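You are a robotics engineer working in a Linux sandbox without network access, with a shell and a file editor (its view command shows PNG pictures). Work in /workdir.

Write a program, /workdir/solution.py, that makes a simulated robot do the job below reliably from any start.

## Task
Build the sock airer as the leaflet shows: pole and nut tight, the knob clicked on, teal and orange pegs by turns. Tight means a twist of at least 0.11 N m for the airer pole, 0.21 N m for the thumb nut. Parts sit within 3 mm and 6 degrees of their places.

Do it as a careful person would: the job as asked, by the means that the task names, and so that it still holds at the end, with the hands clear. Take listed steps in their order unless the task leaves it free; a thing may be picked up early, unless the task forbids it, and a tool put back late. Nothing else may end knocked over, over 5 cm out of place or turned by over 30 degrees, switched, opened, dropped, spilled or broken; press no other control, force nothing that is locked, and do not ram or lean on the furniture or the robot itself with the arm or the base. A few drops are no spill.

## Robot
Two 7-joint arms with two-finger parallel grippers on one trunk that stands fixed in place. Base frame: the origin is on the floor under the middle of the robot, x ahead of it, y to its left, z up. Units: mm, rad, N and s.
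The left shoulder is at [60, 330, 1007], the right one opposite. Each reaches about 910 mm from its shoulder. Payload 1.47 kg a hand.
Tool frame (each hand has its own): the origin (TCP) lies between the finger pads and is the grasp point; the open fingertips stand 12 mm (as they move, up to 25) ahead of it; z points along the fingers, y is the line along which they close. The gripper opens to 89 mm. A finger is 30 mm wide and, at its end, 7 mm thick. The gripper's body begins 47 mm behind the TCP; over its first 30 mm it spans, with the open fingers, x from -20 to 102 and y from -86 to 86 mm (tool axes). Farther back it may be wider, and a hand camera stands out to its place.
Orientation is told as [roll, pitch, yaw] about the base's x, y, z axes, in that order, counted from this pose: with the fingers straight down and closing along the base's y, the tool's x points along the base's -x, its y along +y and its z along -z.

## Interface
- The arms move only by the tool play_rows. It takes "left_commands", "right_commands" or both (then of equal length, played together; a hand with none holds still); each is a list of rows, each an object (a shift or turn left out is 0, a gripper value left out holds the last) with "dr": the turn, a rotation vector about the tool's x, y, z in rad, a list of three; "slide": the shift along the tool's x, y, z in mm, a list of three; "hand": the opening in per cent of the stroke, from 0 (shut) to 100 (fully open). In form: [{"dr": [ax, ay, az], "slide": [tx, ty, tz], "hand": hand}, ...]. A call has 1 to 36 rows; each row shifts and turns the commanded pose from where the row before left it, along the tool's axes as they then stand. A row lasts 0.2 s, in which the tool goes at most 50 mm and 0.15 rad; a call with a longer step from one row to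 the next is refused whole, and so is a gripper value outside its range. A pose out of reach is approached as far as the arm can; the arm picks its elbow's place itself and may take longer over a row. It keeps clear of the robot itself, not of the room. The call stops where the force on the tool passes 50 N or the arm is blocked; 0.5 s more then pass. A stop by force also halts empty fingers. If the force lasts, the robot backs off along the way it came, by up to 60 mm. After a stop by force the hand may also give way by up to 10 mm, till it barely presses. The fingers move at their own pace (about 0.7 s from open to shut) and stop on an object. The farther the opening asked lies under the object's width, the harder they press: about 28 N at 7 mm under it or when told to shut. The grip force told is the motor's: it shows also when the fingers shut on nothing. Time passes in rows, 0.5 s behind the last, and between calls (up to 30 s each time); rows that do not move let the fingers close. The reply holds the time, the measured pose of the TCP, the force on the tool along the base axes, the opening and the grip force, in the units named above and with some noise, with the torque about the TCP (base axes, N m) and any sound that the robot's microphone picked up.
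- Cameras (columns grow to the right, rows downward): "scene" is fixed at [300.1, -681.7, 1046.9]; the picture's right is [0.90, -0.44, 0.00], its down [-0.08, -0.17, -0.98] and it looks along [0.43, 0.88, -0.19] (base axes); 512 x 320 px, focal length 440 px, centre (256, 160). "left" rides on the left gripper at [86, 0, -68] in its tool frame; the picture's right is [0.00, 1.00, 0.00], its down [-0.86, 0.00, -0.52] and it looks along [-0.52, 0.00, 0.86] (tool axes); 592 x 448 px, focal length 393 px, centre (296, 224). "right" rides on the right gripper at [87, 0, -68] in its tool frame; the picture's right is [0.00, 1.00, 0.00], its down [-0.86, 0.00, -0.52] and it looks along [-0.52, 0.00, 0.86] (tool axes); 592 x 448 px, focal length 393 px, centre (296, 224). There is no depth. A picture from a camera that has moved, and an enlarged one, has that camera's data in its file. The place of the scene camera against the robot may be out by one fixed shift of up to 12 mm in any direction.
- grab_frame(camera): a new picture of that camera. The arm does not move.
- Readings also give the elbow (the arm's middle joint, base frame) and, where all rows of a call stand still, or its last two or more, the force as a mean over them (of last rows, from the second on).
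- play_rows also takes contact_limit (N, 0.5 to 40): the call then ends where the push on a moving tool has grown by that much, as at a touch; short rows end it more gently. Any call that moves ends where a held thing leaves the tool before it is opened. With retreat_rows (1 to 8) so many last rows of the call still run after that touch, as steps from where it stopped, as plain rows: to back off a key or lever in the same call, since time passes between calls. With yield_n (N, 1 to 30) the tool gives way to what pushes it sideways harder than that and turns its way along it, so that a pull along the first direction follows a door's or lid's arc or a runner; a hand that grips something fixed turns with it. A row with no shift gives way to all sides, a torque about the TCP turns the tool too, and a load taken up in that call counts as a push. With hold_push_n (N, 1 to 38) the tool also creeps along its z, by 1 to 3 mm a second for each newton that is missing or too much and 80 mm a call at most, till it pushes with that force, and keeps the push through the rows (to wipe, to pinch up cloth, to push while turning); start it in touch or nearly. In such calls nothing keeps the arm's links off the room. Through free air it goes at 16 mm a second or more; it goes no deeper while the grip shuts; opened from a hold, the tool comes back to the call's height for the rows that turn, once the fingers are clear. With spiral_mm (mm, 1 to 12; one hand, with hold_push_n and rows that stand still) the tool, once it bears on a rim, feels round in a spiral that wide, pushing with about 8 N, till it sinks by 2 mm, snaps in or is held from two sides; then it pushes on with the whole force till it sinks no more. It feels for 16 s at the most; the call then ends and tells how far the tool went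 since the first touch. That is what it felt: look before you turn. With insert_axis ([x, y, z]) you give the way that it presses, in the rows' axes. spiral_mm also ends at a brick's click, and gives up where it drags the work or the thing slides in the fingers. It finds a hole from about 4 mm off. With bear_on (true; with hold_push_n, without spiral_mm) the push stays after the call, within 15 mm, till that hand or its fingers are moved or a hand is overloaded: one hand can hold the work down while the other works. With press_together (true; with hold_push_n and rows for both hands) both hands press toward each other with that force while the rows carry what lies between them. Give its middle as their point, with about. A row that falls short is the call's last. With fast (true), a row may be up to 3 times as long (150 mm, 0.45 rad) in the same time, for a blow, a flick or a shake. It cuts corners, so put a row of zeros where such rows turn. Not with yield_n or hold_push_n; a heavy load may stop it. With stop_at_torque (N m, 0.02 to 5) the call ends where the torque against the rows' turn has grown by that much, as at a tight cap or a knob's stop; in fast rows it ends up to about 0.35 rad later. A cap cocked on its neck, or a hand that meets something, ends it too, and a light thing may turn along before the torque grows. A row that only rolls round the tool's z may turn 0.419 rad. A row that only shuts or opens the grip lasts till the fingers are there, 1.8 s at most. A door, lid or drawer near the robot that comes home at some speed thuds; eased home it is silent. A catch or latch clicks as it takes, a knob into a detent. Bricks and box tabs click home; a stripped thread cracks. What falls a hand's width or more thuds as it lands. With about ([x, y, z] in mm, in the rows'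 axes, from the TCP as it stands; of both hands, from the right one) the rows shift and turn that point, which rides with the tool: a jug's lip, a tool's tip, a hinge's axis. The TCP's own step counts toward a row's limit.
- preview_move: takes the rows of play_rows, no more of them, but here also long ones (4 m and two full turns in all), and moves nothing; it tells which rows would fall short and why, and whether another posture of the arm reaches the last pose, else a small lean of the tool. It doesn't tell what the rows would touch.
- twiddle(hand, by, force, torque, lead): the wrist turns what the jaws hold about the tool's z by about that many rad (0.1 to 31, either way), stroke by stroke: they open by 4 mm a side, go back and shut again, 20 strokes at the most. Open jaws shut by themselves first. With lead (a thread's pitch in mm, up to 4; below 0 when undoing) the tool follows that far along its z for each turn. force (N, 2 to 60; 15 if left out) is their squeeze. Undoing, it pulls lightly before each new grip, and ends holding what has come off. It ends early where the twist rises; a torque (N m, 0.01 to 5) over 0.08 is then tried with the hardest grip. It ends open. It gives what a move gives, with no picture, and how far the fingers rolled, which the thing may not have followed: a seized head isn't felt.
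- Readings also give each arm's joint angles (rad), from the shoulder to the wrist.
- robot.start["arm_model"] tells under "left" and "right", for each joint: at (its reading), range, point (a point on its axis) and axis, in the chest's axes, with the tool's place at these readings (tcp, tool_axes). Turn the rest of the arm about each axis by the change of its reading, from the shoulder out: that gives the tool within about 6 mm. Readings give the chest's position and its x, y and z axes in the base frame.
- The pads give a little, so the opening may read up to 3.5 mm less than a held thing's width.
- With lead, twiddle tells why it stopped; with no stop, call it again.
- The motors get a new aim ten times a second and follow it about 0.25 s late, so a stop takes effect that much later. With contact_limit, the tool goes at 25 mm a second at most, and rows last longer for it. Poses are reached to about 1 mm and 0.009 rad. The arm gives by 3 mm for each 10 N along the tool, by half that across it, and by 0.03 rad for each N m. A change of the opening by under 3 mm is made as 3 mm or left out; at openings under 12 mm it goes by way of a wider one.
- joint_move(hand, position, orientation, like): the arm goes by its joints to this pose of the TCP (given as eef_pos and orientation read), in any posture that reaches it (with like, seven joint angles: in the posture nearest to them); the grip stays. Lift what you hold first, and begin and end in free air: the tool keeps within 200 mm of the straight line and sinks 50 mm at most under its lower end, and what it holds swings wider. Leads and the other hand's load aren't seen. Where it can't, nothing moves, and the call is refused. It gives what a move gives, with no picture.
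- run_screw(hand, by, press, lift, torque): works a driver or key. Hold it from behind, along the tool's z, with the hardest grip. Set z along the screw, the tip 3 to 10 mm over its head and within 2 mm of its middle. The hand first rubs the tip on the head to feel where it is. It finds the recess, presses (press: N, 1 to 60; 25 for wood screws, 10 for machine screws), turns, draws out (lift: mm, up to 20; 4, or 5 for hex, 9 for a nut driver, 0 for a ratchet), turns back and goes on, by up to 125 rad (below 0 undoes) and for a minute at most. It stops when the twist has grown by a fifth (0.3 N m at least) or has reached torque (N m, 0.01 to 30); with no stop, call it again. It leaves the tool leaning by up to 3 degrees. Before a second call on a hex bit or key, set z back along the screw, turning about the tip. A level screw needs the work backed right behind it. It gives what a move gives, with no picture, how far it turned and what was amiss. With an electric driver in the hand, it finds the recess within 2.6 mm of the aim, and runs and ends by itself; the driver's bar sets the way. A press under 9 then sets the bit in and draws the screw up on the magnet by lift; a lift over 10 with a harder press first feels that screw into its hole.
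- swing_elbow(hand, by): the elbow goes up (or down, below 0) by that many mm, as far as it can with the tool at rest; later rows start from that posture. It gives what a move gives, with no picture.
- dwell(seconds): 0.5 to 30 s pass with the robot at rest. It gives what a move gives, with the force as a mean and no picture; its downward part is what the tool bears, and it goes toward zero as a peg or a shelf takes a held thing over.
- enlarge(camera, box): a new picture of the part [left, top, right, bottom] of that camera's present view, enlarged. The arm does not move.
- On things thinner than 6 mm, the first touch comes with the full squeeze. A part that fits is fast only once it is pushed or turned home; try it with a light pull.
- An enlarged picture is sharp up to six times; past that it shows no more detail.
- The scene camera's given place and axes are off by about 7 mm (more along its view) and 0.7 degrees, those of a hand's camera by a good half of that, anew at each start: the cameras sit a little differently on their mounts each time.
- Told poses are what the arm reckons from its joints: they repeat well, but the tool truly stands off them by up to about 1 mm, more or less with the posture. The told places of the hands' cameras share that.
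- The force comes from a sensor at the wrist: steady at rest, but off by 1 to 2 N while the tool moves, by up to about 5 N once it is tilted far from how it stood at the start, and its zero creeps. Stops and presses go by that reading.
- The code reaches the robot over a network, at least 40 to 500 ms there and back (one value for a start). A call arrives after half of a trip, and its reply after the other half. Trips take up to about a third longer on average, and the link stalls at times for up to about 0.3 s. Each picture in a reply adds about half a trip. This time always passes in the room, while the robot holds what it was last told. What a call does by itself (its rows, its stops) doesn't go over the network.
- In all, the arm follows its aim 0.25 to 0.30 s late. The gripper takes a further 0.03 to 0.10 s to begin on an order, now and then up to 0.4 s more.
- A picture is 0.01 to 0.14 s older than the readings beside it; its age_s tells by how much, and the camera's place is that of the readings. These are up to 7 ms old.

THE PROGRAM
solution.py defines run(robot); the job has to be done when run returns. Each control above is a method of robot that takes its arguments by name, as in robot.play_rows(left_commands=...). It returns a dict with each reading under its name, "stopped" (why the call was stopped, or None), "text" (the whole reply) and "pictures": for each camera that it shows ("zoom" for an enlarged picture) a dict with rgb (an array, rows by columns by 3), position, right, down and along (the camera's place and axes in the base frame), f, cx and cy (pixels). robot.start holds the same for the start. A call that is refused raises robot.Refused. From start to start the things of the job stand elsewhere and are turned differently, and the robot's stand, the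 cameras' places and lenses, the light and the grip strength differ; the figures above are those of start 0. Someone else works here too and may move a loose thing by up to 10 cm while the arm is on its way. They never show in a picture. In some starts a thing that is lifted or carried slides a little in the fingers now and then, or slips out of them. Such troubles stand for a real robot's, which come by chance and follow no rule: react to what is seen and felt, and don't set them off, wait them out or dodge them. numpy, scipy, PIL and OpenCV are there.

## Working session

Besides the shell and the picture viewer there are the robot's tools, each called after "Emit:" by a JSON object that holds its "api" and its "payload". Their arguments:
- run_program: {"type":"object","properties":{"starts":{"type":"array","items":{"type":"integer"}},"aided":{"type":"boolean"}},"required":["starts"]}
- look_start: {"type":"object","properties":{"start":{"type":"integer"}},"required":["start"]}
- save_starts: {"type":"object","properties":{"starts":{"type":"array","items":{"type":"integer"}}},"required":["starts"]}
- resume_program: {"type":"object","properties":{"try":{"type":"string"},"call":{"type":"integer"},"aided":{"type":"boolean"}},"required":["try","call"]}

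Start 0 reads:
time_s: 0.0
left_eef_pos: [448.5, 114.2, 1002.4]
left_orientation: [0.002, 0.0, 0.0]
left_contact_force: [0.0, 0.0, 0.0]
left_torque: [0.0, 0.0, 0.0]
left_grip_width: 88.8
left_gripper_force: 0.1
left_joint angles: [0.607, -0.105, -0.096, 2.054, -0.012, 1.192, -2.625]
left_elbow: [80.1, 322.0, 1304.2]
right_eef_pos: [418.8, -196.4, 1080.5]
right_orientation: [0.002, 0.0, -0.002]
right_contact_force: [0.0, 0.0, 0.0]
right_torque: [0.0, 0.0, 0.0]
right_grip_width: 88.8
right_gripper_force: 0.1
right_joint angles: [1.613, -0.648, -0.902, 2.014, -0.492, 1.566, -2.316]
right_elbow: [107.0, -479.2, 1260.0]
chest position: [-0.1, -0.2, 1007.1]
chest axes: [[1.0, -0.0004, 0.0], [0.0004, 1.0, 0.0], [0.0, 0.0, 1.0]]
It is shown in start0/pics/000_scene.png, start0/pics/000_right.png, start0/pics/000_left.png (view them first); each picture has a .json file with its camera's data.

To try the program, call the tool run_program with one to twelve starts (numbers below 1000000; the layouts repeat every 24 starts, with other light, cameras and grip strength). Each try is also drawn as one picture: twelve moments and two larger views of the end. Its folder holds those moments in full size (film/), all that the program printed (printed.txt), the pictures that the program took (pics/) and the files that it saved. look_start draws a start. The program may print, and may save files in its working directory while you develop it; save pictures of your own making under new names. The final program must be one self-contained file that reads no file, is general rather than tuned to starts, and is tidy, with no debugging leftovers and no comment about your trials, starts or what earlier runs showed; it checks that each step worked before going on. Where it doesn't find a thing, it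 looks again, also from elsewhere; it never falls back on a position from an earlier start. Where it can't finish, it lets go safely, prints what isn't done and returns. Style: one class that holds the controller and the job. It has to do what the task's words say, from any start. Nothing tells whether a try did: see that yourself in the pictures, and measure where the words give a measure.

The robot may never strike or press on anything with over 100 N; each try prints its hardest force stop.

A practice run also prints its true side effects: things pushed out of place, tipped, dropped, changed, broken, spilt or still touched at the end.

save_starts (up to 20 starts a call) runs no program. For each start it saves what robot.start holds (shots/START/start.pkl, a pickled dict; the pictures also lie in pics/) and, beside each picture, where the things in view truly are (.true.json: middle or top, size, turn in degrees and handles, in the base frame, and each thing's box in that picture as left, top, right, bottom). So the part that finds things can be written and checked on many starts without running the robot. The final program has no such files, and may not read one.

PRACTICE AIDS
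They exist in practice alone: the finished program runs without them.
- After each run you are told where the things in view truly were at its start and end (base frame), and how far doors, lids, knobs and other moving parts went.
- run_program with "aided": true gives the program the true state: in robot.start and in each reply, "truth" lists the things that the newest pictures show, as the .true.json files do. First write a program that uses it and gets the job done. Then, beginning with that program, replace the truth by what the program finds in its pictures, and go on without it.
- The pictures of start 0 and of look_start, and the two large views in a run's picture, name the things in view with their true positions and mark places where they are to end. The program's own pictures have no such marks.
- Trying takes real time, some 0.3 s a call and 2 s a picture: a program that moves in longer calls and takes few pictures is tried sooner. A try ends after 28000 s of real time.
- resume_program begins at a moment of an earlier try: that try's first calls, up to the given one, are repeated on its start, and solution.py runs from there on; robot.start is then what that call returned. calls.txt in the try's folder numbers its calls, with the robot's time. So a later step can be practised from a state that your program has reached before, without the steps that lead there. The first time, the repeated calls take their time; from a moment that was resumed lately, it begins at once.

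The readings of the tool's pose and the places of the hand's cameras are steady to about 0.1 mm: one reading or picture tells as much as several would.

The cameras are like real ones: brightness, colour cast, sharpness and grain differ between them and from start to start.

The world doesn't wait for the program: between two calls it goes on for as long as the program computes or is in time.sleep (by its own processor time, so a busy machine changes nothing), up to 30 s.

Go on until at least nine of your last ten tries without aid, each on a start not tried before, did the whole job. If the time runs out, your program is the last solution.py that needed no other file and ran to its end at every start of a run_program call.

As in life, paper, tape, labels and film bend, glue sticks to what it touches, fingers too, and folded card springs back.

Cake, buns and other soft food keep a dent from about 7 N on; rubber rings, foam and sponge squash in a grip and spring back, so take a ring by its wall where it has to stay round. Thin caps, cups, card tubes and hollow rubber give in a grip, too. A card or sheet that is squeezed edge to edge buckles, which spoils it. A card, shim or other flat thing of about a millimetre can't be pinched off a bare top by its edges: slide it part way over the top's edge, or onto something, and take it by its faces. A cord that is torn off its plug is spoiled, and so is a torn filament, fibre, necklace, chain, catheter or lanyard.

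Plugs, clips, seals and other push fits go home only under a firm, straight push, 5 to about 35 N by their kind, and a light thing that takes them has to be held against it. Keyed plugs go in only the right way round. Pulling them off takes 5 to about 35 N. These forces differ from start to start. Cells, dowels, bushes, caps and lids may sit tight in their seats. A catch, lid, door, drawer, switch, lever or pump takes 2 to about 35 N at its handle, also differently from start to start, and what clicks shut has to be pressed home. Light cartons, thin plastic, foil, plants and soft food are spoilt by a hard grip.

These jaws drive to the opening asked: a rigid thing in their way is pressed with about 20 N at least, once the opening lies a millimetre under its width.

```bash
cd /workdir; ls -laR . | head -50; cat start0/pics/*.json; nproc; free -g; python3 -V
```

```text
.:
total 16
drwxr-xr-x  4 agent agent 4096 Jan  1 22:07 .
drwxr-xr-x 22 root  root  4096 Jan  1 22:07 ..
drwxr-xr-x  2 agent agent 4096 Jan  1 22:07 pics
drwxr-xr-x  3 agent agent 4096 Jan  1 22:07 start0

./pics:
total 8
drwxr-xr-x 2 agent agent 4096 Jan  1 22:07 .
drwxr-xr-x 4 agent agent 4096 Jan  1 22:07 ..

./start0:
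total 12
drwxr-xr-x 3 agent agent 4096 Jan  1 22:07 .
drwxr-xr-x 4 agent agent 4096 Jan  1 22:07 ..
drwxr-xr-x 2 agent agent 4096 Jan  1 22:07 pics

./start0/pics:
total 972
drwxr-xr-x 2 agent agent   4096 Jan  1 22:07 .
drwxr-xr-x 3 agent agent   4096 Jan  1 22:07 ..
-rw-r--r-- 1 agent agent    194 Jan  1  1970 000_left.json
-rw-r--r-- 1 agent agent 401538 Jan  1  1970 000_left.png
-rw-r--r-- 1 agent agent    194 Jan  1  1970 000_right.json
-rw-r--r-- 1 agent agent 321728 Jan  1  1970 000_right.png
-rw-r--r-- 1 agent agent    197 Jan  1  1970 000_scene.json
-rw-r--r-- 1 agent agent 244855 Jan  1  1970 000_scene.png
{"position": [361.5, 113.5, 1070.2], "right": [0.0005, 1.0, 0.0002], "down": [0.8558, -0.0005, 0.5174], "along": [0.5174, -0.0001, -0.8558], "f": 393.1, "cx": 296.0, "cy": 224.0, "age_s": 0.023}{"position": [332.1, -196.8, 1148.8], "right": [0.0013, 1.0, 0.0012], "down": [0.8553, -0.0017, 0.5181], "along": [0.5181, 0.0004, -0.8553], "f": 393.1, "cx": 296.0, "cy": 224.0, "age_s": 0.024}{"position": [300.1, -681.7, 1046.9], "right": [0.8966, -0.4428, 0.0], "down": [-0.0846, -0.1714, -0.9816], "along": [0.4346, 0.8801, -0.1912], "f": 439.6, "cx": 256.0, "cy": 160.0, "age_s": 0.101}2
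               total        used        free      shared  buff/cache   available
Mem:               3           0           3           0           0           3
Swap:              0           0           0
Python 3.13.15
```

View /workdir/start0/pics/000_scene.png

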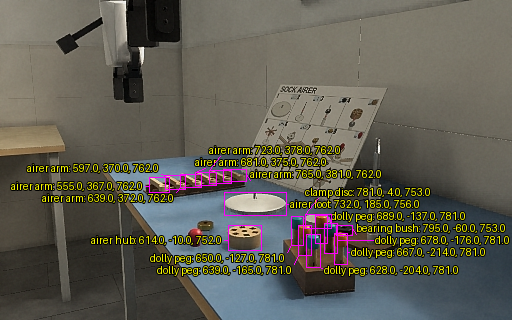

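View /workdir/start0/pics/000_right.png

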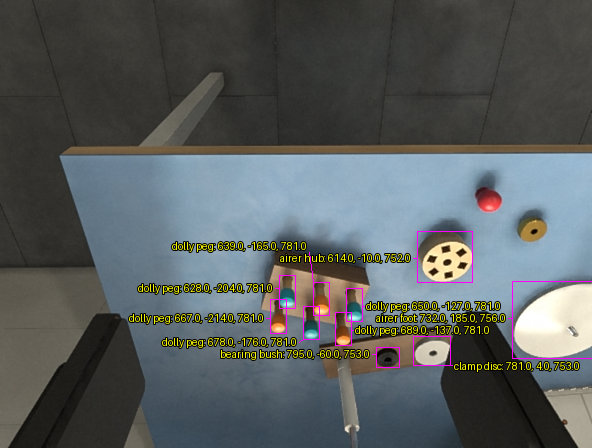

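View /workdir/start0/pics/000_left.png

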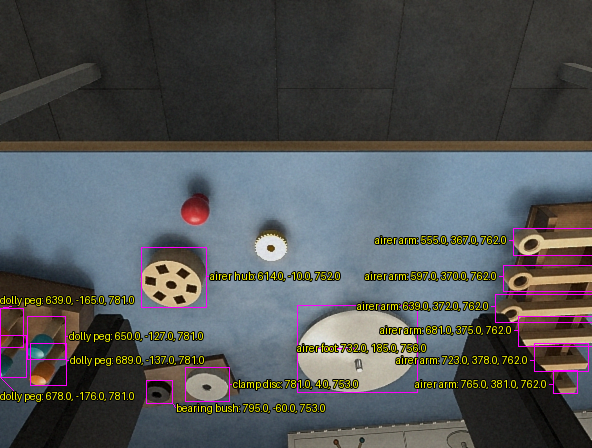

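Emit:
{"api": "save_starts", "payload": {"starts": [0,1,2,3,4,5,6,7,8,9,10,11,12,13,14,15,16,17,18,19]}}

```text
shots/0: start.pkl, pics/000_scene.true.json, pics/000_right.true.json, pics/000_left.true.json
shots/1: start.pkl, pics/000_scene.true.json, pics/000_right.true.json, pics/000_left.true.json
shots/2: start.pkl, pics/000_scene.true.json, pics/000_right.true.json, pics/000_left.true.json
shots/3: start.pkl, pics/000_scene.true.json, pics/000_right.true.json, pics/000_left.true.json
shots/4: start.pkl, pics/000_scene.true.json, pics/000_right.true.json, pics/000_left.true.json
shots/5: start.pkl, pics/000_scene.true.json, pics/000_right.true.json, pics/000_left.true.json
shots/6: start.pkl, pics/000_scene.true.json, pics/000_right.true.json, pics/000_left.true.json
shots/7: start.pkl, pics/000_scene.true.json, pics/000_right.true.json, pics/000_left.true.json
shots/8: start.pkl, pics/000_scene.true.json, pics/000_right.true.json, pics/000_left.true.json
shots/9: start.pkl, pics/000_scene.true.json, pics/000_right.true.json, pics/000_left.true.json
shots/10: start.pkl, pics/000_scene.true.json, pics/000_right.true.json, pics/000_left.true.json
shots/11: start.pkl, pics/000_scene.true.json, pics/000_right.true.json, pics/000_left.true.json
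shots/12: start.pkl, pics/000_scene.true.json, pics/000_right.true.json, pics/000_left.true.json
shots/13: start.pkl, pics/000_scene.true.json, pics/000_right.true.json, pics/000_left.true.json
shots/14: start.pkl, pics/000_scene.true.json, pics/000_right.true.json, pics/000_left.true.json
shots/15: start.pkl, pics/000_scene.true.json, pics/000_right.true.json, pics/000_left.true.json
shots/16: start.pkl, pics/000_scene.true.json, pics/000_right.true.json, pics/000_left.true.json
shots/17: start.pkl, pics/000_scene.true.json, pics/000_right.true.json, pics/000_left.true.json
shots/18: start.pkl, pics/000_scene.true.json, pics/000_right.true.json, pics/000_left.true.json
shots/19: start.pkl, pics/000_scene.true.json, pics/000_right.true.json, pics/000_left.true.json
```

Emit:
{"api": "save_starts", "payload": {"starts": [20,21,22,23]}}

```text
shots/20: start.pkl, pics/000_scene.true.json, pics/000_right.true.json, pics/000_left.true.json
shots/21: start.pkl, pics/000_scene.true.json, pics/000_right.true.json, pics/000_left.true.json
shots/22: start.pkl, pics/000_scene.true.json, pics/000_right.true.json, pics/000_left.true.json
shots/23: start.pkl, pics/000_scene.true.json, pics/000_right.true.json, pics/000_left.true.json
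```

```bash
cd /workdir; ls -R shots/0; cat shots/0/pics/*.true.json; python3 -c "
import pickle
d=pickle.load(open('shots/0/start.pkl','rb'))
for k,v in d.items():
    if k=='pictures':
        for c,p in v.items(): print(c,{a:(b if a!='rgb' else b.shape) for a,b in p.items()})
    else: print(k,repr(v))
"; pip list 2>/dev/null
```

```text
shots/0:
pics
start.pkl

shots/0/pics:
000_left.json
000_left.png
000_left.true.json
000_right.json
000_right.png
000_right.true.json
000_scene.json
000_scene.png
000_scene.true.json
{"time_s": 0.0, "things": [{"name": "airer foot", "centre": [732.0, 185.0, 756.0], "size": [140.0, 136.0, 32.0], "yaw": -97.0, "tilt": 0, "foot_top_z": [740.0, 772.0], "box": [297, 305, 417, 392]}, {"name": "bearing bush", "centre": [795.0, -60.0, 753.0], "size": [32.0, 32.0, 10.0], "yaw": -78.0, "tilt": 0, "foot_top_z": [748.0, 758.0], "box": [146, 380, 172, 403]}, {"name": "airer hub", "centre": [614.0, -10.0, 752.0], "size": [59.0, 59.0, 24.0], "yaw": -104.0, "tilt": 0, "foot_top_z": [740.0, 764.0], "box": [141, 247, 206, 307]}, {"name": "airer arm", "centre": [555.0, 367.0, 762.0], "size": [111.0, 22.0, 30.0], "yaw": -86.0, "tilt": 0, "foot_top_z": [747.0, 777.0], "box": [513, 228, 592, 255]}, {"name": "dolly peg", "centre": [650.0, -127.0, 781.0], "size": [18.0, 18.0, 75.0], "yaw": -106.0, "tilt": 0, "foot_top_z": [744.0, 819.0], "box": [27, 316, 65, 359]}, {"name": "airer arm", "centre": [597.0, 370.0, 762.0], "size": [111.0, 22.0, 30.0], "yaw": -86.0, "tilt": 0, "foot_top_z": [747.0, 777.0], "box": [503, 265, 592, 291]}, {"name": "dolly peg", "centre": [639.0, -165.0, 781.0], "size": [18.0, 18.0, 75.0], "yaw": -106.0, "tilt": 0, "foot_top_z": [744.0, 819.0], "box": [0, 308, 23, 347]}, {"name": "airer arm", "centre": [639.0, 372.0, 762.0], "size":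 [111.0, 22.0, 30.0], "yaw": -86.0, "tilt": 0, "foot_top_z": [747.0, 777.0], "box": [495, 294, 592, 322]}, {"name": "dolly peg", "centre": [628.0, -204.0, 781.0], "size": [18.0, 18.0, 75.0], "yaw": -106.0, "tilt": 0, "foot_top_z": [744.0, 819.0]}, {"name": "airer arm", "centre": [681.0, 375.0, 762.0], "size": [111.0, 22.0, 30.0], "yaw": -86.0, "tilt": 0, "foot_top_z": [747.0, 777.0], "box": [518, 316, 592, 346]}, {"name": "dolly peg", "centre": [689.0, -137.0, 781.0], "size": [18.0, 18.0, 75.0], "yaw": -106.0, "tilt": 0, "foot_top_z": [744.0, 819.0], "box": [30, 343, 66, 385]}, {"name": "airer arm", "centre": [723.0, 378.0, 762.0], "size": [111.0, 22.0, 30.0], "yaw": -86.0, "tilt": 0, "foot_top_z": [747.0, 777.0], "box": [534, 343, 588, 371]}, {"name": "dolly peg", "centre": [678.0, -176.0, 781.0], "size": [18.0, 18.0, 75.0], "yaw": -106.0, "tilt": 0, "foot_top_z": [744.0, 819.0], "box": [0, 335, 26, 377]}, {"name": "airer arm", "centre": [765.0, 381.0, 762.0], "size": [111.0, 22.0, 30.0], "yaw": -86.0, "tilt": 0, "foot_top_z": [747.0, 777.0], "box": [553, 370, 577, 393]}, {"name": "dolly peg", "centre": [667.0, -214.0, 781.0], "size": [18.0, 18.0, 75.0], "yaw": -106.0, "tilt": 0, "foot_top_z": [744.0, 819.0]}, {"name": "clamp disc", "centre": [781.0, 4.0, 753.0], "size": [52.0, 52.0, 10.0], "yaw": -78.0, "tilt": 0, "foot_top_z": [748.0, 758.0], "box": [185, 367, 229, 401]}]}{"time_s": 0.0, "things": [{"name": "airer foot", "centre": [732.0, 185.0, 756.0], "size": [140.0, 136.0, 32.0], "yaw": -97.0, "tilt": 0, "foot_top_z": [740.0, 772.0], "box": [512, 281, 592, 358]}, {"name": "bearing bush", "centre": [795.0, -60.0, 753.0], "size": [32.0, 32.0, 10.0], "yaw": -78.0, "tilt": 0, "foot_top_z": [748.0, 758.0], "box": [376, 347, 399, 367]}, {"name": "airer hub", "centre": [614.0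, -10.0, 752.0], "size": [59.0, 59.0, 24.0], "yaw": -104.0, "tilt": 0, "foot_top_z": [740.0, 764.0], "box": [417, 231, 472, 282]}, {"name": "airer arm", "centre": [555.0, 367.0, 762.0], "size": [111.0, 22.0, 30.0], "yaw": -86.0, "tilt": 0, "foot_top_z": [747.0, 777.0]}, {"name": "dolly peg", "centre": [650.0, -127.0, 781.0], "size": [18.0, 18.0, 75.0], "yaw": -106.0, "tilt": 0, "foot_top_z": [744.0, 819.0], "box": [346, 288, 362, 321]}, {"name": "airer arm", "centre": [597.0, 370.0, 762.0], "size": [111.0, 22.0, 30.0], "yaw": -86.0, "tilt": 0, "foot_top_z": [747.0, 777.0]}, {"name": "dolly peg", "centre": [639.0, -165.0, 781.0], "size": [18.0, 18.0, 75.0], "yaw": -106.0, "tilt": 0, "foot_top_z": [744.0, 819.0], "box": [313, 282, 329, 315]}, {"name": "airer arm", "centre": [639.0, 372.0, 762.0], "size": [111.0, 22.0, 30.0], "yaw": -86.0, "tilt": 0, "foot_top_z": [747.0, 777.0]}, {"name": "dolly peg", "centre": [628.0, -204.0, 781.0], "size": [18.0, 18.0, 75.0], "yaw": -106.0, "tilt": 0, "foot_top_z": [744.0, 819.0], "box": [279, 275, 295, 308]}, {"name": "airer arm", "centre": [681.0, 375.0, 762.0], "size": [111.0, 22.0, 30.0], "yaw": -86.0, "tilt": 0, "foot_top_z": [747.0, 777.0]}, {"name": "dolly peg", "centre": [689.0, -137.0, 781.0], "size": [18.0, 18.0, 75.0], "yaw": -106.0, "tilt": 0, "foot_top_z": [744.0, 819.0], "box": [335, 312, 351, 345]}, {"name": "airer arm", "centre": [723.0, 378.0, 762.0], "size": [111.0, 22.0, 30.0], "yaw": -86.0, "tilt": 0, "foot_top_z": [747.0, 777.0]}, {"name": "dolly peg", "centre": [678.0, -176.0, 781.0], "size": [18.0, 18.0, 75.0], "yaw": -106.0, "tilt": 0, "foot_top_z": [744.0, 819.0], "box": [303, 306, 319, 339]}, {"name": "airer arm", "centre": [765.0, 381.0, 762.0], "size": [111.0, 22.0, 30.0], "yaw": -86.0, "tilt": 0, "foot_top_z":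 [747.0, 777.0]}, {"name": "dolly peg", "centre": [667.0, -214.0, 781.0], "size": [18.0, 18.0, 75.0], "yaw": -106.0, "tilt": 0, "foot_top_z": [744.0, 819.0], "box": [270, 299, 286, 333]}, {"name": "clamp disc", "centre": [781.0, 4.0, 753.0], "size": [52.0, 52.0, 10.0], "yaw": -78.0, "tilt": 0, "foot_top_z": [748.0, 758.0], "box": [413, 336, 450, 365]}]}{"time_s": 0.0, "things": [{"name": "airer foot", "centre": [732.0, 185.0, 756.0], "size": [140.0, 136.0, 32.0], "yaw": -97.0, "tilt": 0, "foot_top_z": [740.0, 772.0], "box": [224, 192, 286, 215]}, {"name": "bearing bush", "centre": [795.0, -60.0, 753.0], "size": [32.0, 32.0, 10.0], "yaw": -78.0, "tilt": 0, "foot_top_z": [748.0, 758.0], "box": [336, 225, 352, 235]}, {"name": "airer hub", "centre": [614.0, -10.0, 752.0], "size": [59.0, 59.0, 24.0], "yaw": -104.0, "tilt": 0, "foot_top_z": [740.0, 764.0], "box": [228, 225, 261, 250]}, {"name": "airer arm", "centre": [555.0, 367.0, 762.0], "size": [111.0, 22.0, 30.0], "yaw": -86.0, "tilt": 0, "foot_top_z": [747.0, 777.0], "box": [149, 177, 169, 192]}, {"name": "dolly peg", "centre": [650.0, -127.0, 781.0], "size": [18.0, 18.0, 75.0], "yaw": -106.0, "tilt": 0, "foot_top_z": [744.0, 819.0], "box": [291, 216, 303, 245]}, {"name": "airer arm", "centre": [597.0, 370.0, 762.0], "size": [111.0, 22.0, 30.0], "yaw": -86.0, "tilt": 0, "foot_top_z": [747.0, 777.0], "box": [165, 175, 185, 189]}, {"name": "dolly peg", "centre": [639.0, -165.0, 781.0], "size": [18.0, 18.0, 75.0], "yaw": -106.0, "tilt": 0, "foot_top_z": [744.0, 819.0], "box": [298, 225, 311, 255]}, {"name": "airer arm", "centre": [639.0, 372.0, 762.0], "size": [111.0, 22.0, 30.0], "yaw": -86.0, "tilt": 0, "foot_top_z": [747.0, 777.0], "box": [180, 174, 201, 187]}, {"name": "dolly peg", "centre": [628.0, -204.0, 781.0], "size":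 [18.0, 18.0, 75.0], "yaw": -106.0, "tilt": 0, "foot_top_z": [744.0, 819.0], "box": [306, 234, 320, 267]}, {"name": "airer arm", "centre": [681.0, 375.0, 762.0], "size": [111.0, 22.0, 30.0], "yaw": -86.0, "tilt": 0, "foot_top_z": [747.0, 777.0], "box": [195, 172, 216, 185]}, {"name": "dolly peg", "centre": [689.0, -137.0, 781.0], "size": [18.0, 18.0, 75.0], "yaw": -106.0, "tilt": 0, "foot_top_z": [744.0, 819.0], "box": [315, 215, 327, 243]}, {"name": "airer arm", "centre": [723.0, 378.0, 762.0], "size": [111.0, 22.0, 30.0], "yaw": -86.0, "tilt": 0, "foot_top_z": [747.0, 777.0], "box": [209, 170, 231, 183]}, {"name": "dolly peg", "centre": [678.0, -176.0, 781.0], "size": [18.0, 18.0, 75.0], "yaw": -106.0, "tilt": 0, "foot_top_z": [744.0, 819.0], "box": [324, 223, 337, 253]}, {"name": "airer arm", "centre": [765.0, 381.0, 762.0], "size": [111.0, 22.0, 30.0], "yaw": -86.0, "tilt": 0, "foot_top_z": [747.0, 777.0], "box": [223, 169, 246, 181]}, {"name": "dolly peg", "centre": [667.0, -214.0, 781.0], "size": [18.0, 18.0, 75.0], "yaw": -106.0, "tilt": 0, "foot_top_z": [744.0, 819.0], "box": [334, 233, 347, 264]}, {"name": "clamp disc", "centre": [781.0, 4.0, 753.0], "size": [52.0, 52.0, 10.0], "yaw": -78.0, "tilt": 0, "foot_top_z": [748.0, 758.0], "box": [305, 214, 331, 228]}]}stopped None
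text 'time_s: 0.0\nleft_eef_pos: [448.5, 114.2, 1002.4]\nleft_orientation: [0.002, 0.0, 0.0]\nleft_contact_force: [0.0, 0.0, 0.0]\nleft_torque: [0.0, 0.0, 0.0]\nleft_grip_width: 88.8\nleft_gripper_force: 0.1\nleft_joint angles: [0.607, -0.105, -0.096, 2.054, -0.012, 1.192, -2.625]\nleft_elbow: [80.1, 322.0, 1304.2]\nright_eef_pos: [418.8, -196.4, 1080.5]\nright_orientation: [0.002, 0.0, -0.002]\nright_contact_force: [0.0, 0.0, 0.0]\nright_torque: [0.0, 0.0, 0.0]\nright_grip_width: 88.8\nright_gripper_force: 0.1\nright_joint angles: [1.613, -0.648, -0.902, 2.014, -0.492, 1.566, -2.316]\nright_elbow: [107.0, -479.2, 1260.0]\nchest position: [-0.1, -0.2, 1007.1]\nchest axes: [[1.0, -0.0004, 0.0], [0.0004, 1.0, 0.0], [0.0, 0.0, 1.0]]'
time_s 0.0
left_eef_pos [448.5, 114.2, 1002.4]
left_orientation [0.002, 0.0, 0.0]
left_contact_force [0.0, 0.0, 0.0]
left_torque [0.0, 0.0, 0.0]
left_grip_width 88.8
left_gripper_force 0.1
left_joint angles [0.607, -0.105, -0.096, 2.054, -0.012, 1.192, -2.625]
left_elbow [80.1, 322.0, 1304.2]
right_eef_pos [418.8, -196.4, 1080.5]
right_orientation [0.002, 0.0, -0.002]
right_contact_force [0.0, 0.0, 0.0]
right_torque [0.0, 0.0, 0.0]
right_grip_width 88.8
right_gripper_force 0.1
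right_joint angles [1.613, -0.648, -0.902, 2.014, -0.492, 1.566, -2.316]
right_elbow [107.0, -479.2, 1260.0]
chest position [-0.1, -0.2, 1007.1]
chest axes [[1.0, -0.0004, 0.0], [0.0004, 1.0, 0.0], [0.0, 0.0, 1.0]]
scene {'position': array([ 300.1, -681.7, 1046.9]), 'right': array([ 0.8966, -0.4428,  0.    ]), 'down': array([-0.0846, -0.1714, -0.9816]), 'along': array([ 0.4346,  0.8801, -0.1912]), 'f': 439.6, 'cx': 256.0, 'cy': 160.0, 'age_s': 0.101, 'rgb': (320, 512, 3)}
right {'position': array([ 332.1, -196.8, 1148.8]), 'right': array([0.0013, 1.    , 0.0012]), 'down': array([ 0.8553, -0.0017,  0.5181]), 'along': array([ 5.181e-01,  4.000e-04, -8.553e-01]), 'f': 393.1, 'cx': 296.0, 'cy': 224.0, 'age_s': 0.024, 'rgb': (448, 592, 3)}
left {'position': array([ 361.5,  113.5, 1070.2]), 'right': array([5.e-04, 1.e+00, 2.e-04]), 'down': array([ 8.558e-01, -5.000e-04,  5.174e-01]), 'along': array([ 5.174e-01, -1.000e-04, -8.558e-01]), 'f': 393.1, 'cx': 296.0, 'cy': 224.0, 'age_s': 0.023, 'rgb': (448, 592, 3)}
arm_model {'left': {'at': [0.6079, -0.10507, -0.09669, 2.05425, -0.01152, 1.19293, -2.62567], 'range': [[-3.05433, 3.05433], [-2.02458, 2.05949], [-3.05433, 3.05433], [-0.05236, 3.15905], [-3.05433, 3.05433], [-1.65806, 3.10669], [-3.05433, 3.05433]], 'point': [[60.0, 330.0, 0.0], [60.0, 330.0, 0.0], [34.8, 347.5, 291.4], [80.3, 322.0, 296.9], [382.5, 151.6, 242.2], [382.5, 151.6, 242.2], [448.5, 114.2, 145.1]], 'axis': [[0.0, 0.0, -1.0], [0.5712, 0.8208, 0.0], [0.086, -0.0599, -0.9945], [0.4898, 0.8718, -0.0101], [-0.8082, 0.4583, 0.3699], [0.4935, 0.8697, 0.0006], [0.0005, -0.001, 1.0]], 'slides': [False, False, False, False, False, False, False], 'tcp': [448.5, 114.4, -4.7], 'tool_axes': [[-1.0, 0.0002, 0.0005], [0.0002, 1.0, 0.001], [-0.0005, 0.001, -1.0]]}, 'right':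 {'at': [1.61251, -0.64804, -0.90234, 2.01394, -0.49271, 1.56521, -2.31623], 'range': [[-3.05433, 3.05433], [-2.02458, 2.05949], [-3.05433, 3.05433], [-0.05236, 3.15905], [-3.05433, 3.05433], [-1.65806, 3.10669], [-3.05433, 3.05433]], 'point': [[60.0, -330.0, 0.0], [60.0, -330.0, 0.0], [67.4, -506.7, 233.6], [107.5, -479.1, 253.2], [367.1, -252.4, 320.2], [367.1, -252.4, 320.2], [418.8, -196.4, 223.3]], 'axis': [[0.0, 0.0, 1.0], [-0.9991, -0.0418, 0.0], [0.0252, -0.6031, 0.7972], [-0.6453, 0.5993, 0.4738], [0.6789, 0.7342, -0.0038], [-0.7342, 0.6789, 0.0009], [0.0006, 0.0019, -1.0]], 'slides': [False, False, False, False, False, False, False], 'tcp': [418.9, -196.1, 73.5], 'tool_axes': [[-1.0, 0.0009, -0.0006], [0.0009, 1.0, 0.0019], [0.0006, 0.0019, -1.0]]}}
```

```bash
cd /workdir; cat > /tmp/m.py <<'E'
import pickle,numpy as np,cv2,sys
from PIL import Image
for cam,name in (('scene','s'),('left','l'),('right','r')):
  for part in range(2):
    ims=[]
    for s in range(12*part,12*part+12):
        d=pickle.load(open(f'shots/{s}/start.pkl','rb'))
        im=d['pictures'][cam]['rgb'].copy()
        cv2.putText(im,str(s),(5,25),0,0.9,(255,255,0),2)
        ims.append(im)
    rows=[np.hstack(ims[i*3:i*3+3]) for i in range(4)]
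    Image.fromarray(np.vstack(rows)).save(f'/tmp/{name}{part}.png')
E
python3 /tmp/m.py
```

```text
(no output)
```

View /tmp/s0.png

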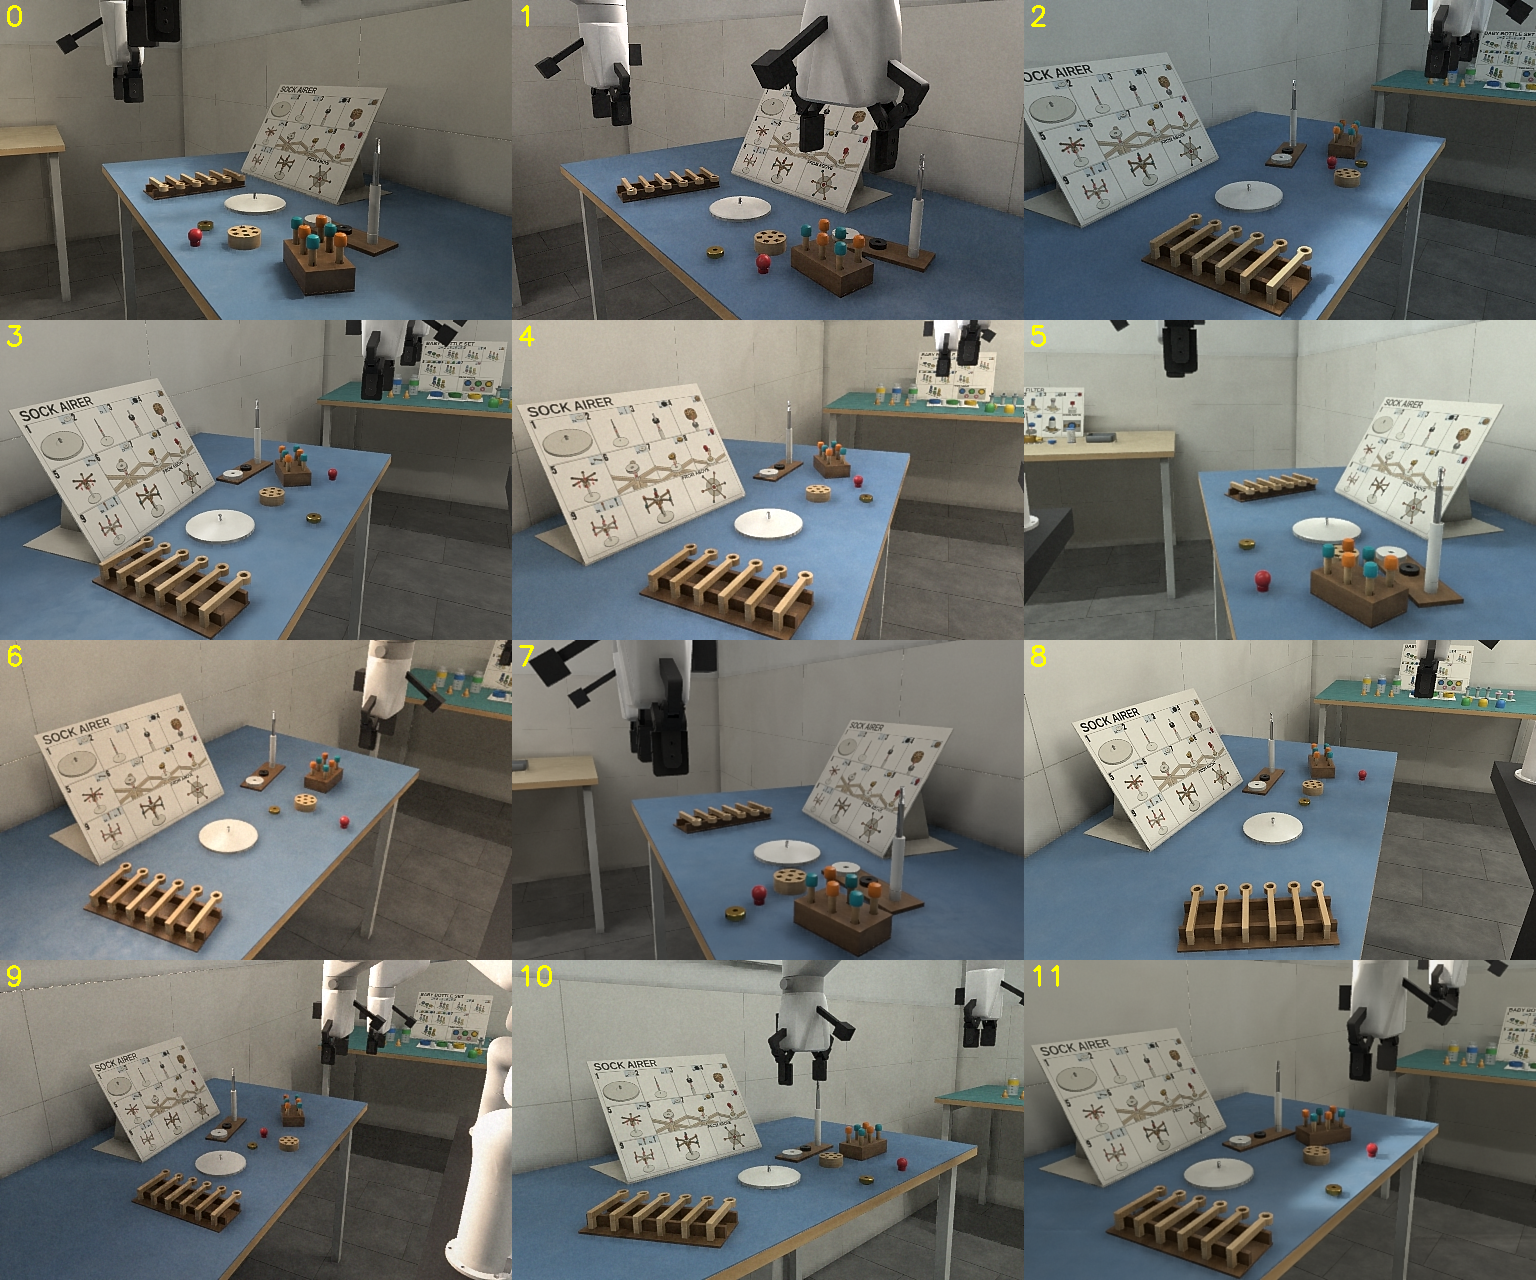

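View /tmp/s1.png

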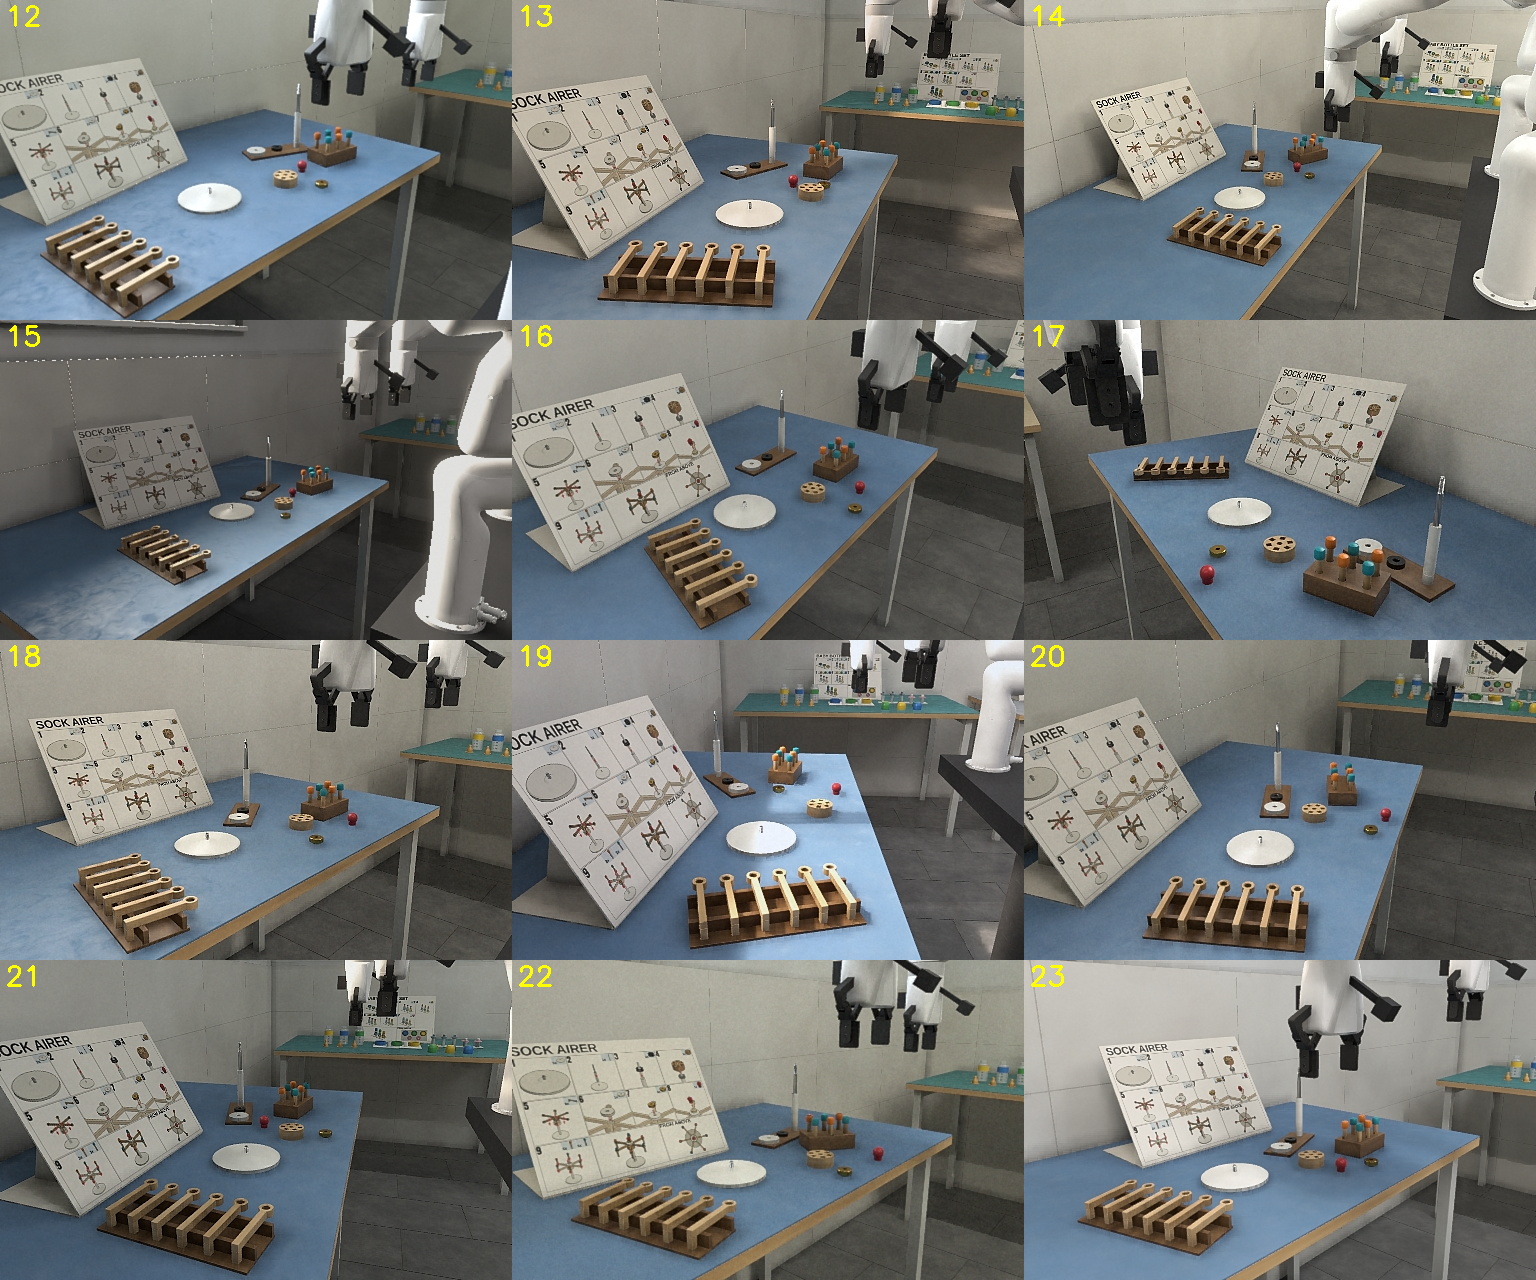

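```bash
cd /workdir; cat > /tmp/t.py <<'E'
import json,pickle
for s in range(24):
    d=pickle.load(open(f'shots/{s}/start.pkl','rb'))
    T={}
    for c in ('scene','left','right'):
        t=json.load(open(f'shots/{s}/pics/000_{c}.true.json'))
        for x in t['things']:
            T.setdefault(x['name'],{})[tuple(x['centre'])]=x
    out=f"{s:2d} "
    for n in sorted(T):
        v=list(T[n].values())
        if len(v)>1:
            import numpy as np
            c=np.mean([x['centre'] for x in v],0).round()
            out+=f" | {n[-4:]}x{len(v)} {c.astype(int).tolist()} {v[0]['yaw']:.0f}"
        else: out+=f" | {n[-5:]} {[int(a) for a in v[0]['centre']]} {v[0]['yaw']:.0f}"
    print(out)
    print('     ',d['left_eef_pos'],d['left_orientation'],d['right_eef_pos'],d['right_orientation'],d['chest position'],d['arm_model']['left']['point'][0])
E
python3 /tmp/t.py
cat > solution.py <<'E'
import numpy as np
from PIL import Image
def run(robot):
    print(robot.start.get('truth'))
    k=0
    for box in ([0,50,240,245],[0,70,85,135],[55,70,140,135],[110,65,195,130],[20,115,105,180],[80,115,165,180],[135,110,220,175],[50,165,135,230],[110,155,195,220],[160,140,245,205],[230,70,350,175],[200,150,380,230],[110,210,310,320]):
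        r=robot.enlarge(camera='scene',box=box)
        print(r['pictures'].keys(), r['pictures']['zoom']['rgb'].shape, r['text'])
E
```

```text
 0  |  armx6 [660, 374, 762] -86 |  foot [732, 185, 756] -97 | r hub [614, -10, 752] -104 |  bush [795, -60, 753] -78 |  disc [781, 4, 753] -78 |  pegx6 [658, -170, 781] -106
      [448.5, 114.2, 1002.4] [0.002, 0.0, 0.0] [418.8, -196.4, 1080.5] [0.002, 0.0, -0.002] [-0.1, -0.2, 1007.1] [60.0, 330.0, 0.0]
 1  |  armx6 [647, 398, 762] -99 |  foot [713, 174, 756] -121 | r hub [650, -17, 752] -90 |  bush [803, -143, 753] -73 |  disc [784, -81, 753] -73 |  pegx6 [670, -153, 781] -92
      [436.1, 156.0, 991.6] [-0.002, -0.002, -0.003] [518.1, -309.1, 1006.7] [0.0, 0.0, -0.002] [-0.1, 0.0, 1007.0] [60.0, 330.0, 0.0]
 2  |  armx6 [651, 448, 762] -90 |  foot [762, 229, 756] -56 | r hub [618, 45, 752] -58 |  bush [825, -53, 753] -75 |  disc [809, 10, 753] -75 |  pegx6 [704, -167, 781] -80
      [422.2, 189.9, 1030.6] [0.0, 0.0, -0.002] [429.9, -172.1, 1020.2] [0.002, -0.002, -0.002] [0.1, 0.0, 1006.9] [60.0, 330.0, 0.0]
 3  |  armx6 [681, 416, 762] -98 |  foot [718, 206, 756] -59 | r hub [677, 36, 752] -72 |  bush [825, -120, 753] -95 |  disc [830, -55, 753] -95 |  pegx6 [689, -126, 781] -56
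      [435.5, 155.5, 1034.2] [0.0, 0.0, 0.0] [427.3, -177.8, 1053.8] [0.0, 0.0, 0.0] [0.0, -0.1, 1006.8] [60.0, 330.0, 0.0]
 4  |  armx6 [678, 483, 762] -95 |  foot [714, 235, 756] -98 | r hub [660, 46, 752] -112 |  bush [824, -127, 753] -96 |  disc [831, -62, 753] -96 |  pegx6 [682, -170, 781] -58
      [375.3, 111.3, 1072.1] [0.0, 0.0, -0.002] [413.1, -208.4, 1024.4] [0.0, 0.0, 0.0] [0.0, -0.1, 1007.1] [60.0, 330.0, 0.0]
 5  |  armx6 [680, 502, 762] -68 |  foot [716, 162, 756] -60 | r hub [688, 2, 752] -73 |  bush [778, -68, 753] -91 |  disc [779, -3, 753] -91 |  pegx6 [663, -127, 781] -66
      [425.6, 181.8, 1063.6] [0.0, 0.002, 0.0] [432.2, -166.1, 1066.7] [0.0, 0.0, 0.0] [0.0, 0.0, 1007.0] [60.0, 330.0, 0.0]
 6  |  armx6 [688, 507, 762] -78 |  foot [731, 236, 756] -85 | r hub [659, -6, 752] -122 |  bush [855, -92, 753] -80 |  disc [843, -28, 753] -80 |  pegx6 [687, -167, 781] -87
      [445.0, 125.6, 1033.7] [0.002, 0.002, 0.0] [341.1, -615.0, 1080.8] [0.0, 0.0, 0.0] [0.0, -0.0, 1007.0] [60.0, 330.0, 0.0]
 7  |  armx6 [688, 455, 762] -79 |  foot [732, 170, 756] -96 | r hub [666, 16, 752] -127 |  bush [791, -39, 753] -86 |  disc [786, 25, 753] -86 |  pegx6 [670, -142, 781] -72
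      [445.4, 124.3, 981.8] [0.0, 0.0, -0.002] [424.5, -184.8, 1007.1] [0.0, 0.0, -0.002] [0.0, -0.0, 1007.0] [60.0, 330.0, 0.0]
 8  |  armx6 [658, 523, 762] -68 |  foot [734, 227, 756] -85 | r hub [697, -14, 752] -62 |  bush [851, -39, 753] -89 |  disc [850, 26, 753] -89 |  pegx6 [710, -176, 781] -70
      [447.2, 218.1, 1087.6] [0.002, 0.002, -0.001] [428.1, -176.3, 1077.9] [0.0, -0.002, 0.0] [0.2, 0.0, 1007.1] [60.0, 330.0, 0.0]
 9  |  armx6 [680, 431, 762] -91 |  foot [715, 234, 756] -76 | r hub [594, 45, 752] -95 |  bush [828, 17, 753] -81 |  disc [818, 81, 753] -81 |  pegx6 [671, -156, 781] -61
      [435.4, 156.8, 1068.4] [0.0, 0.0, 0.0] [420.0, -194.7, 1015.8] [0.0, 0.0, 0.0] [0.2, -0.1, 1007.0] [60.0, 330.0, 0.0]
10  |  armx6 [672, 457, 762] -58 |  foot [711, 163, 756] -63 | r hub [678, -20, 752] -84 |  bush [796, -61, 753] -81 |  disc [786, 4, 753] -81 |  pegx6 [673, -156, 781] -90
      [581.1, 197.5, 981.8] [0.0, -0.002, 0.0] [413.2, -208.5, 1037.2] [0.0, -0.001, 0.0] [-0.0, 0.1, 1007.0] [60.0, 330.0, 0.0]
11  |  armx6 [636, 354, 762] -83 |  foot [753, 167, 756] -56 | r hub [631, -17, 752] -63 |  bush [819, -58, 753] -100 |  disc [831, 6, 753] -100 |  pegx6 [686, -146, 781] -119
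      [434.2, 158.9, 995.0] [0.0, 0.0, -0.002] [430.2, -170.3, 1062.3] [0.0, 0.0, 0.0] [0.1, 0.1, 1006.9] [60.0, 330.0, 0.0]
12  |  armx6 [643, 492, 762] -85 |  foot [718, 215, 756] -124 | r hub [659, 29, 752] -63 |  bush [819, -117, 753] -111 |  disc [842, -57, 753] -111 |  pegx6 [677, -186, 781] -98
      [429.2, 172.7, 1023.4] [0.0, 0.0, -0.002] [496.3, -260.1, 978.0] [-0.002, 0.0, 0.002] [-0.0, -0.1, 1007.0] [60.0, 330.0, 0.0]
13  |  armx6 [676, 438, 762] -70 |  foot [702, 182, 756] -123 | r hub [622, 20, 752] -98 |  bush [829, -117, 753] -114 |  disc [855, -58, 753] -114 |  pegx6 [648, -174, 781] -94
      [371.4, 122.6, 1083.5] [0.0, 0.002, -0.002] [557.3, -334.2, 1004.8] [0.0, 0.0, 0.0] [-0.1, -0.1, 1006.8] [60.0, 330.0, 0.0]
14  |  armx6 [646, 407, 762] -89 |  foot [727, 210, 756] -92 | r hub [697, 60, 752] -77 |  bush [839, -75, 753] -65 |  disc [812, -16, 753] -65 |  pegx6 [682, -180, 781] -120
      [474.7, 157.9, 982.9] [-0.001, -0.002, 0.001] [428.2, -176.0, 1063.0] [0.0, 0.0, 0.0] [-0.0, 0.1, 1006.8] [60.0, 330.0, 0.0]
15  |  armx6 [680, 501, 762] -97 |  foot [744, 175, 756] -73 | r hub [649, 30, 752] -102 |  bush [794, -44, 753] -78 |  disc [781, 20, 753] -78 |  pegx6 [658, -184, 781] -99
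      [373.5, 117.5, 1078.9] [0.0, 0.0, -0.002] [397.8, -236.7, 1073.7] [0.0, 0.0, -0.002] [0.0, -0.1, 1006.9] [60.0, 330.0, 0.0]
16  |  armx6 [655, 381, 762] -107 |  foot [716, 181, 756] -95 | r hub [634, 24, 752] -101 |  bush [843, -65, 753] -93 |  disc [846, 0, 753] -93 |  pegx6 [658, -131, 781] -91
      [428.7, 173.4, 1038.4] [0.0, 0.0, -0.002] [432.9, -163.9, 993.1] [0.0, -0.002, 0.0] [0.0, -0.1, 1007.1] [60.0, 330.0, 0.0]
17  |  armx6 [669, 510, 762] -118 |  foot [687, 214, 756] -114 | r hub [671, 23, 752] -79 |  bush [817, -126, 753] -85 |  disc [812, -61, 753] -85 |  pegx6 [700, -132, 781] -64
      [447.4, 119.1, 989.4] [-0.002, -0.002, 0.0] [366.0, -140.6, 1087.6] [0.0, -0.004, -0.002] [0.1, -0.2, 1007.1] [60.0, 330.0, 0.0]
18  |  armx6 [634, 437, 762] -100 |  foot [735, 196, 756] -101 | r hub [667, -46, 752] -64 |  bush [838, -17, 753] -54 |  disc [800, 35, 753] -54 |  pegx6 [685, -174, 781] -89
      [435.6, 155.9, 1022.7] [0.0, 0.0, -0.002] [417.0, -200.7, 1041.3] [0.0, 0.0, 0.0] [0.1, -0.0, 1006.8] [60.0, 330.0, 0.0]
19  |  armx6 [682, 443, 762] -74 |  foot [719, 216, 756] -108 | r hub [597, 68, 752] -100 |  bush [839, -104, 753] -55 |  disc [802, -51, 753] -55 |  pegx6 [683, -184, 781] -102
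      [435.3, 155.7, 1051.7] [0.002, 0.0, -0.002] [480.8, -276.4, 986.8] [0.0, 0.0, 0.0] [-0.0, 0.0, 1007.0] [60.0, 330.0, 0.0]
20  |  armx6 [694, 421, 762] -74 |  foot [740, 206, 756] -119 | r hub [685, 22, 752] -95 |  bush [803, -27, 753] -70 |  disc [782, 34, 753] -70 |  pegx6 [660, -123, 781] -71
      [431.6, 166.6, 1050.1] [0.0, 0.0, -0.002] [437.4, -151.3, 1005.3] [0.0, 0.0, 0.0] [0.1, 0.0, 1006.9] [60.0, 330.0, 0.0]
21  |  armx6 [698, 457, 762] -99 |  foot [692, 192, 756] -60 | r hub [631, 28, 752] -117 |  bush [806, -111, 753] -74 |  disc [788, -49, 753] -74 |  pegx6 [664, -167, 781] -101
      [439.1, 145.9, 1046.2] [0.0, 0.0, 0.0] [514.3, -285.6, 989.4] [0.0, 0.0, 0.0] [0.1, -0.0, 1006.9] [60.0, 330.0, 0.0]
22  |  armx6 [646, 399, 762] -76 |  foot [709, 177, 756] -97 | r hub [614, 0, 752] -100 |  bush [809, -106, 753] -82 |  disc [800, -42, 753] -82 |  pegx6 [682, -126, 781] -123
      [442.4, 136.7, 1023.5] [0.0, 0.0, 0.0] [504.1, -227.0, 992.7] [-0.002, -0.002, 0.0] [-0.0, 0.1, 1007.1] [60.0, 330.0, 0.0]
23  |  armx6 [691, 416, 762] -72 |  foot [741, 209, 756] -77 | r hub [681, 34, 752] -74 |  bush [815, -43, 753] -68 |  disc [791, 17, 753] -68 |  pegx6 [660, -130, 781] -86
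      [479.9, 229.9, 1000.1] [0.002, 0.0, -0.002] [455.9, -198.8, 1067.0] [0.002, -0.001, 0.0] [-0.1, 0.1, 1007.0] [60.0, 330.0, 0.0]
```

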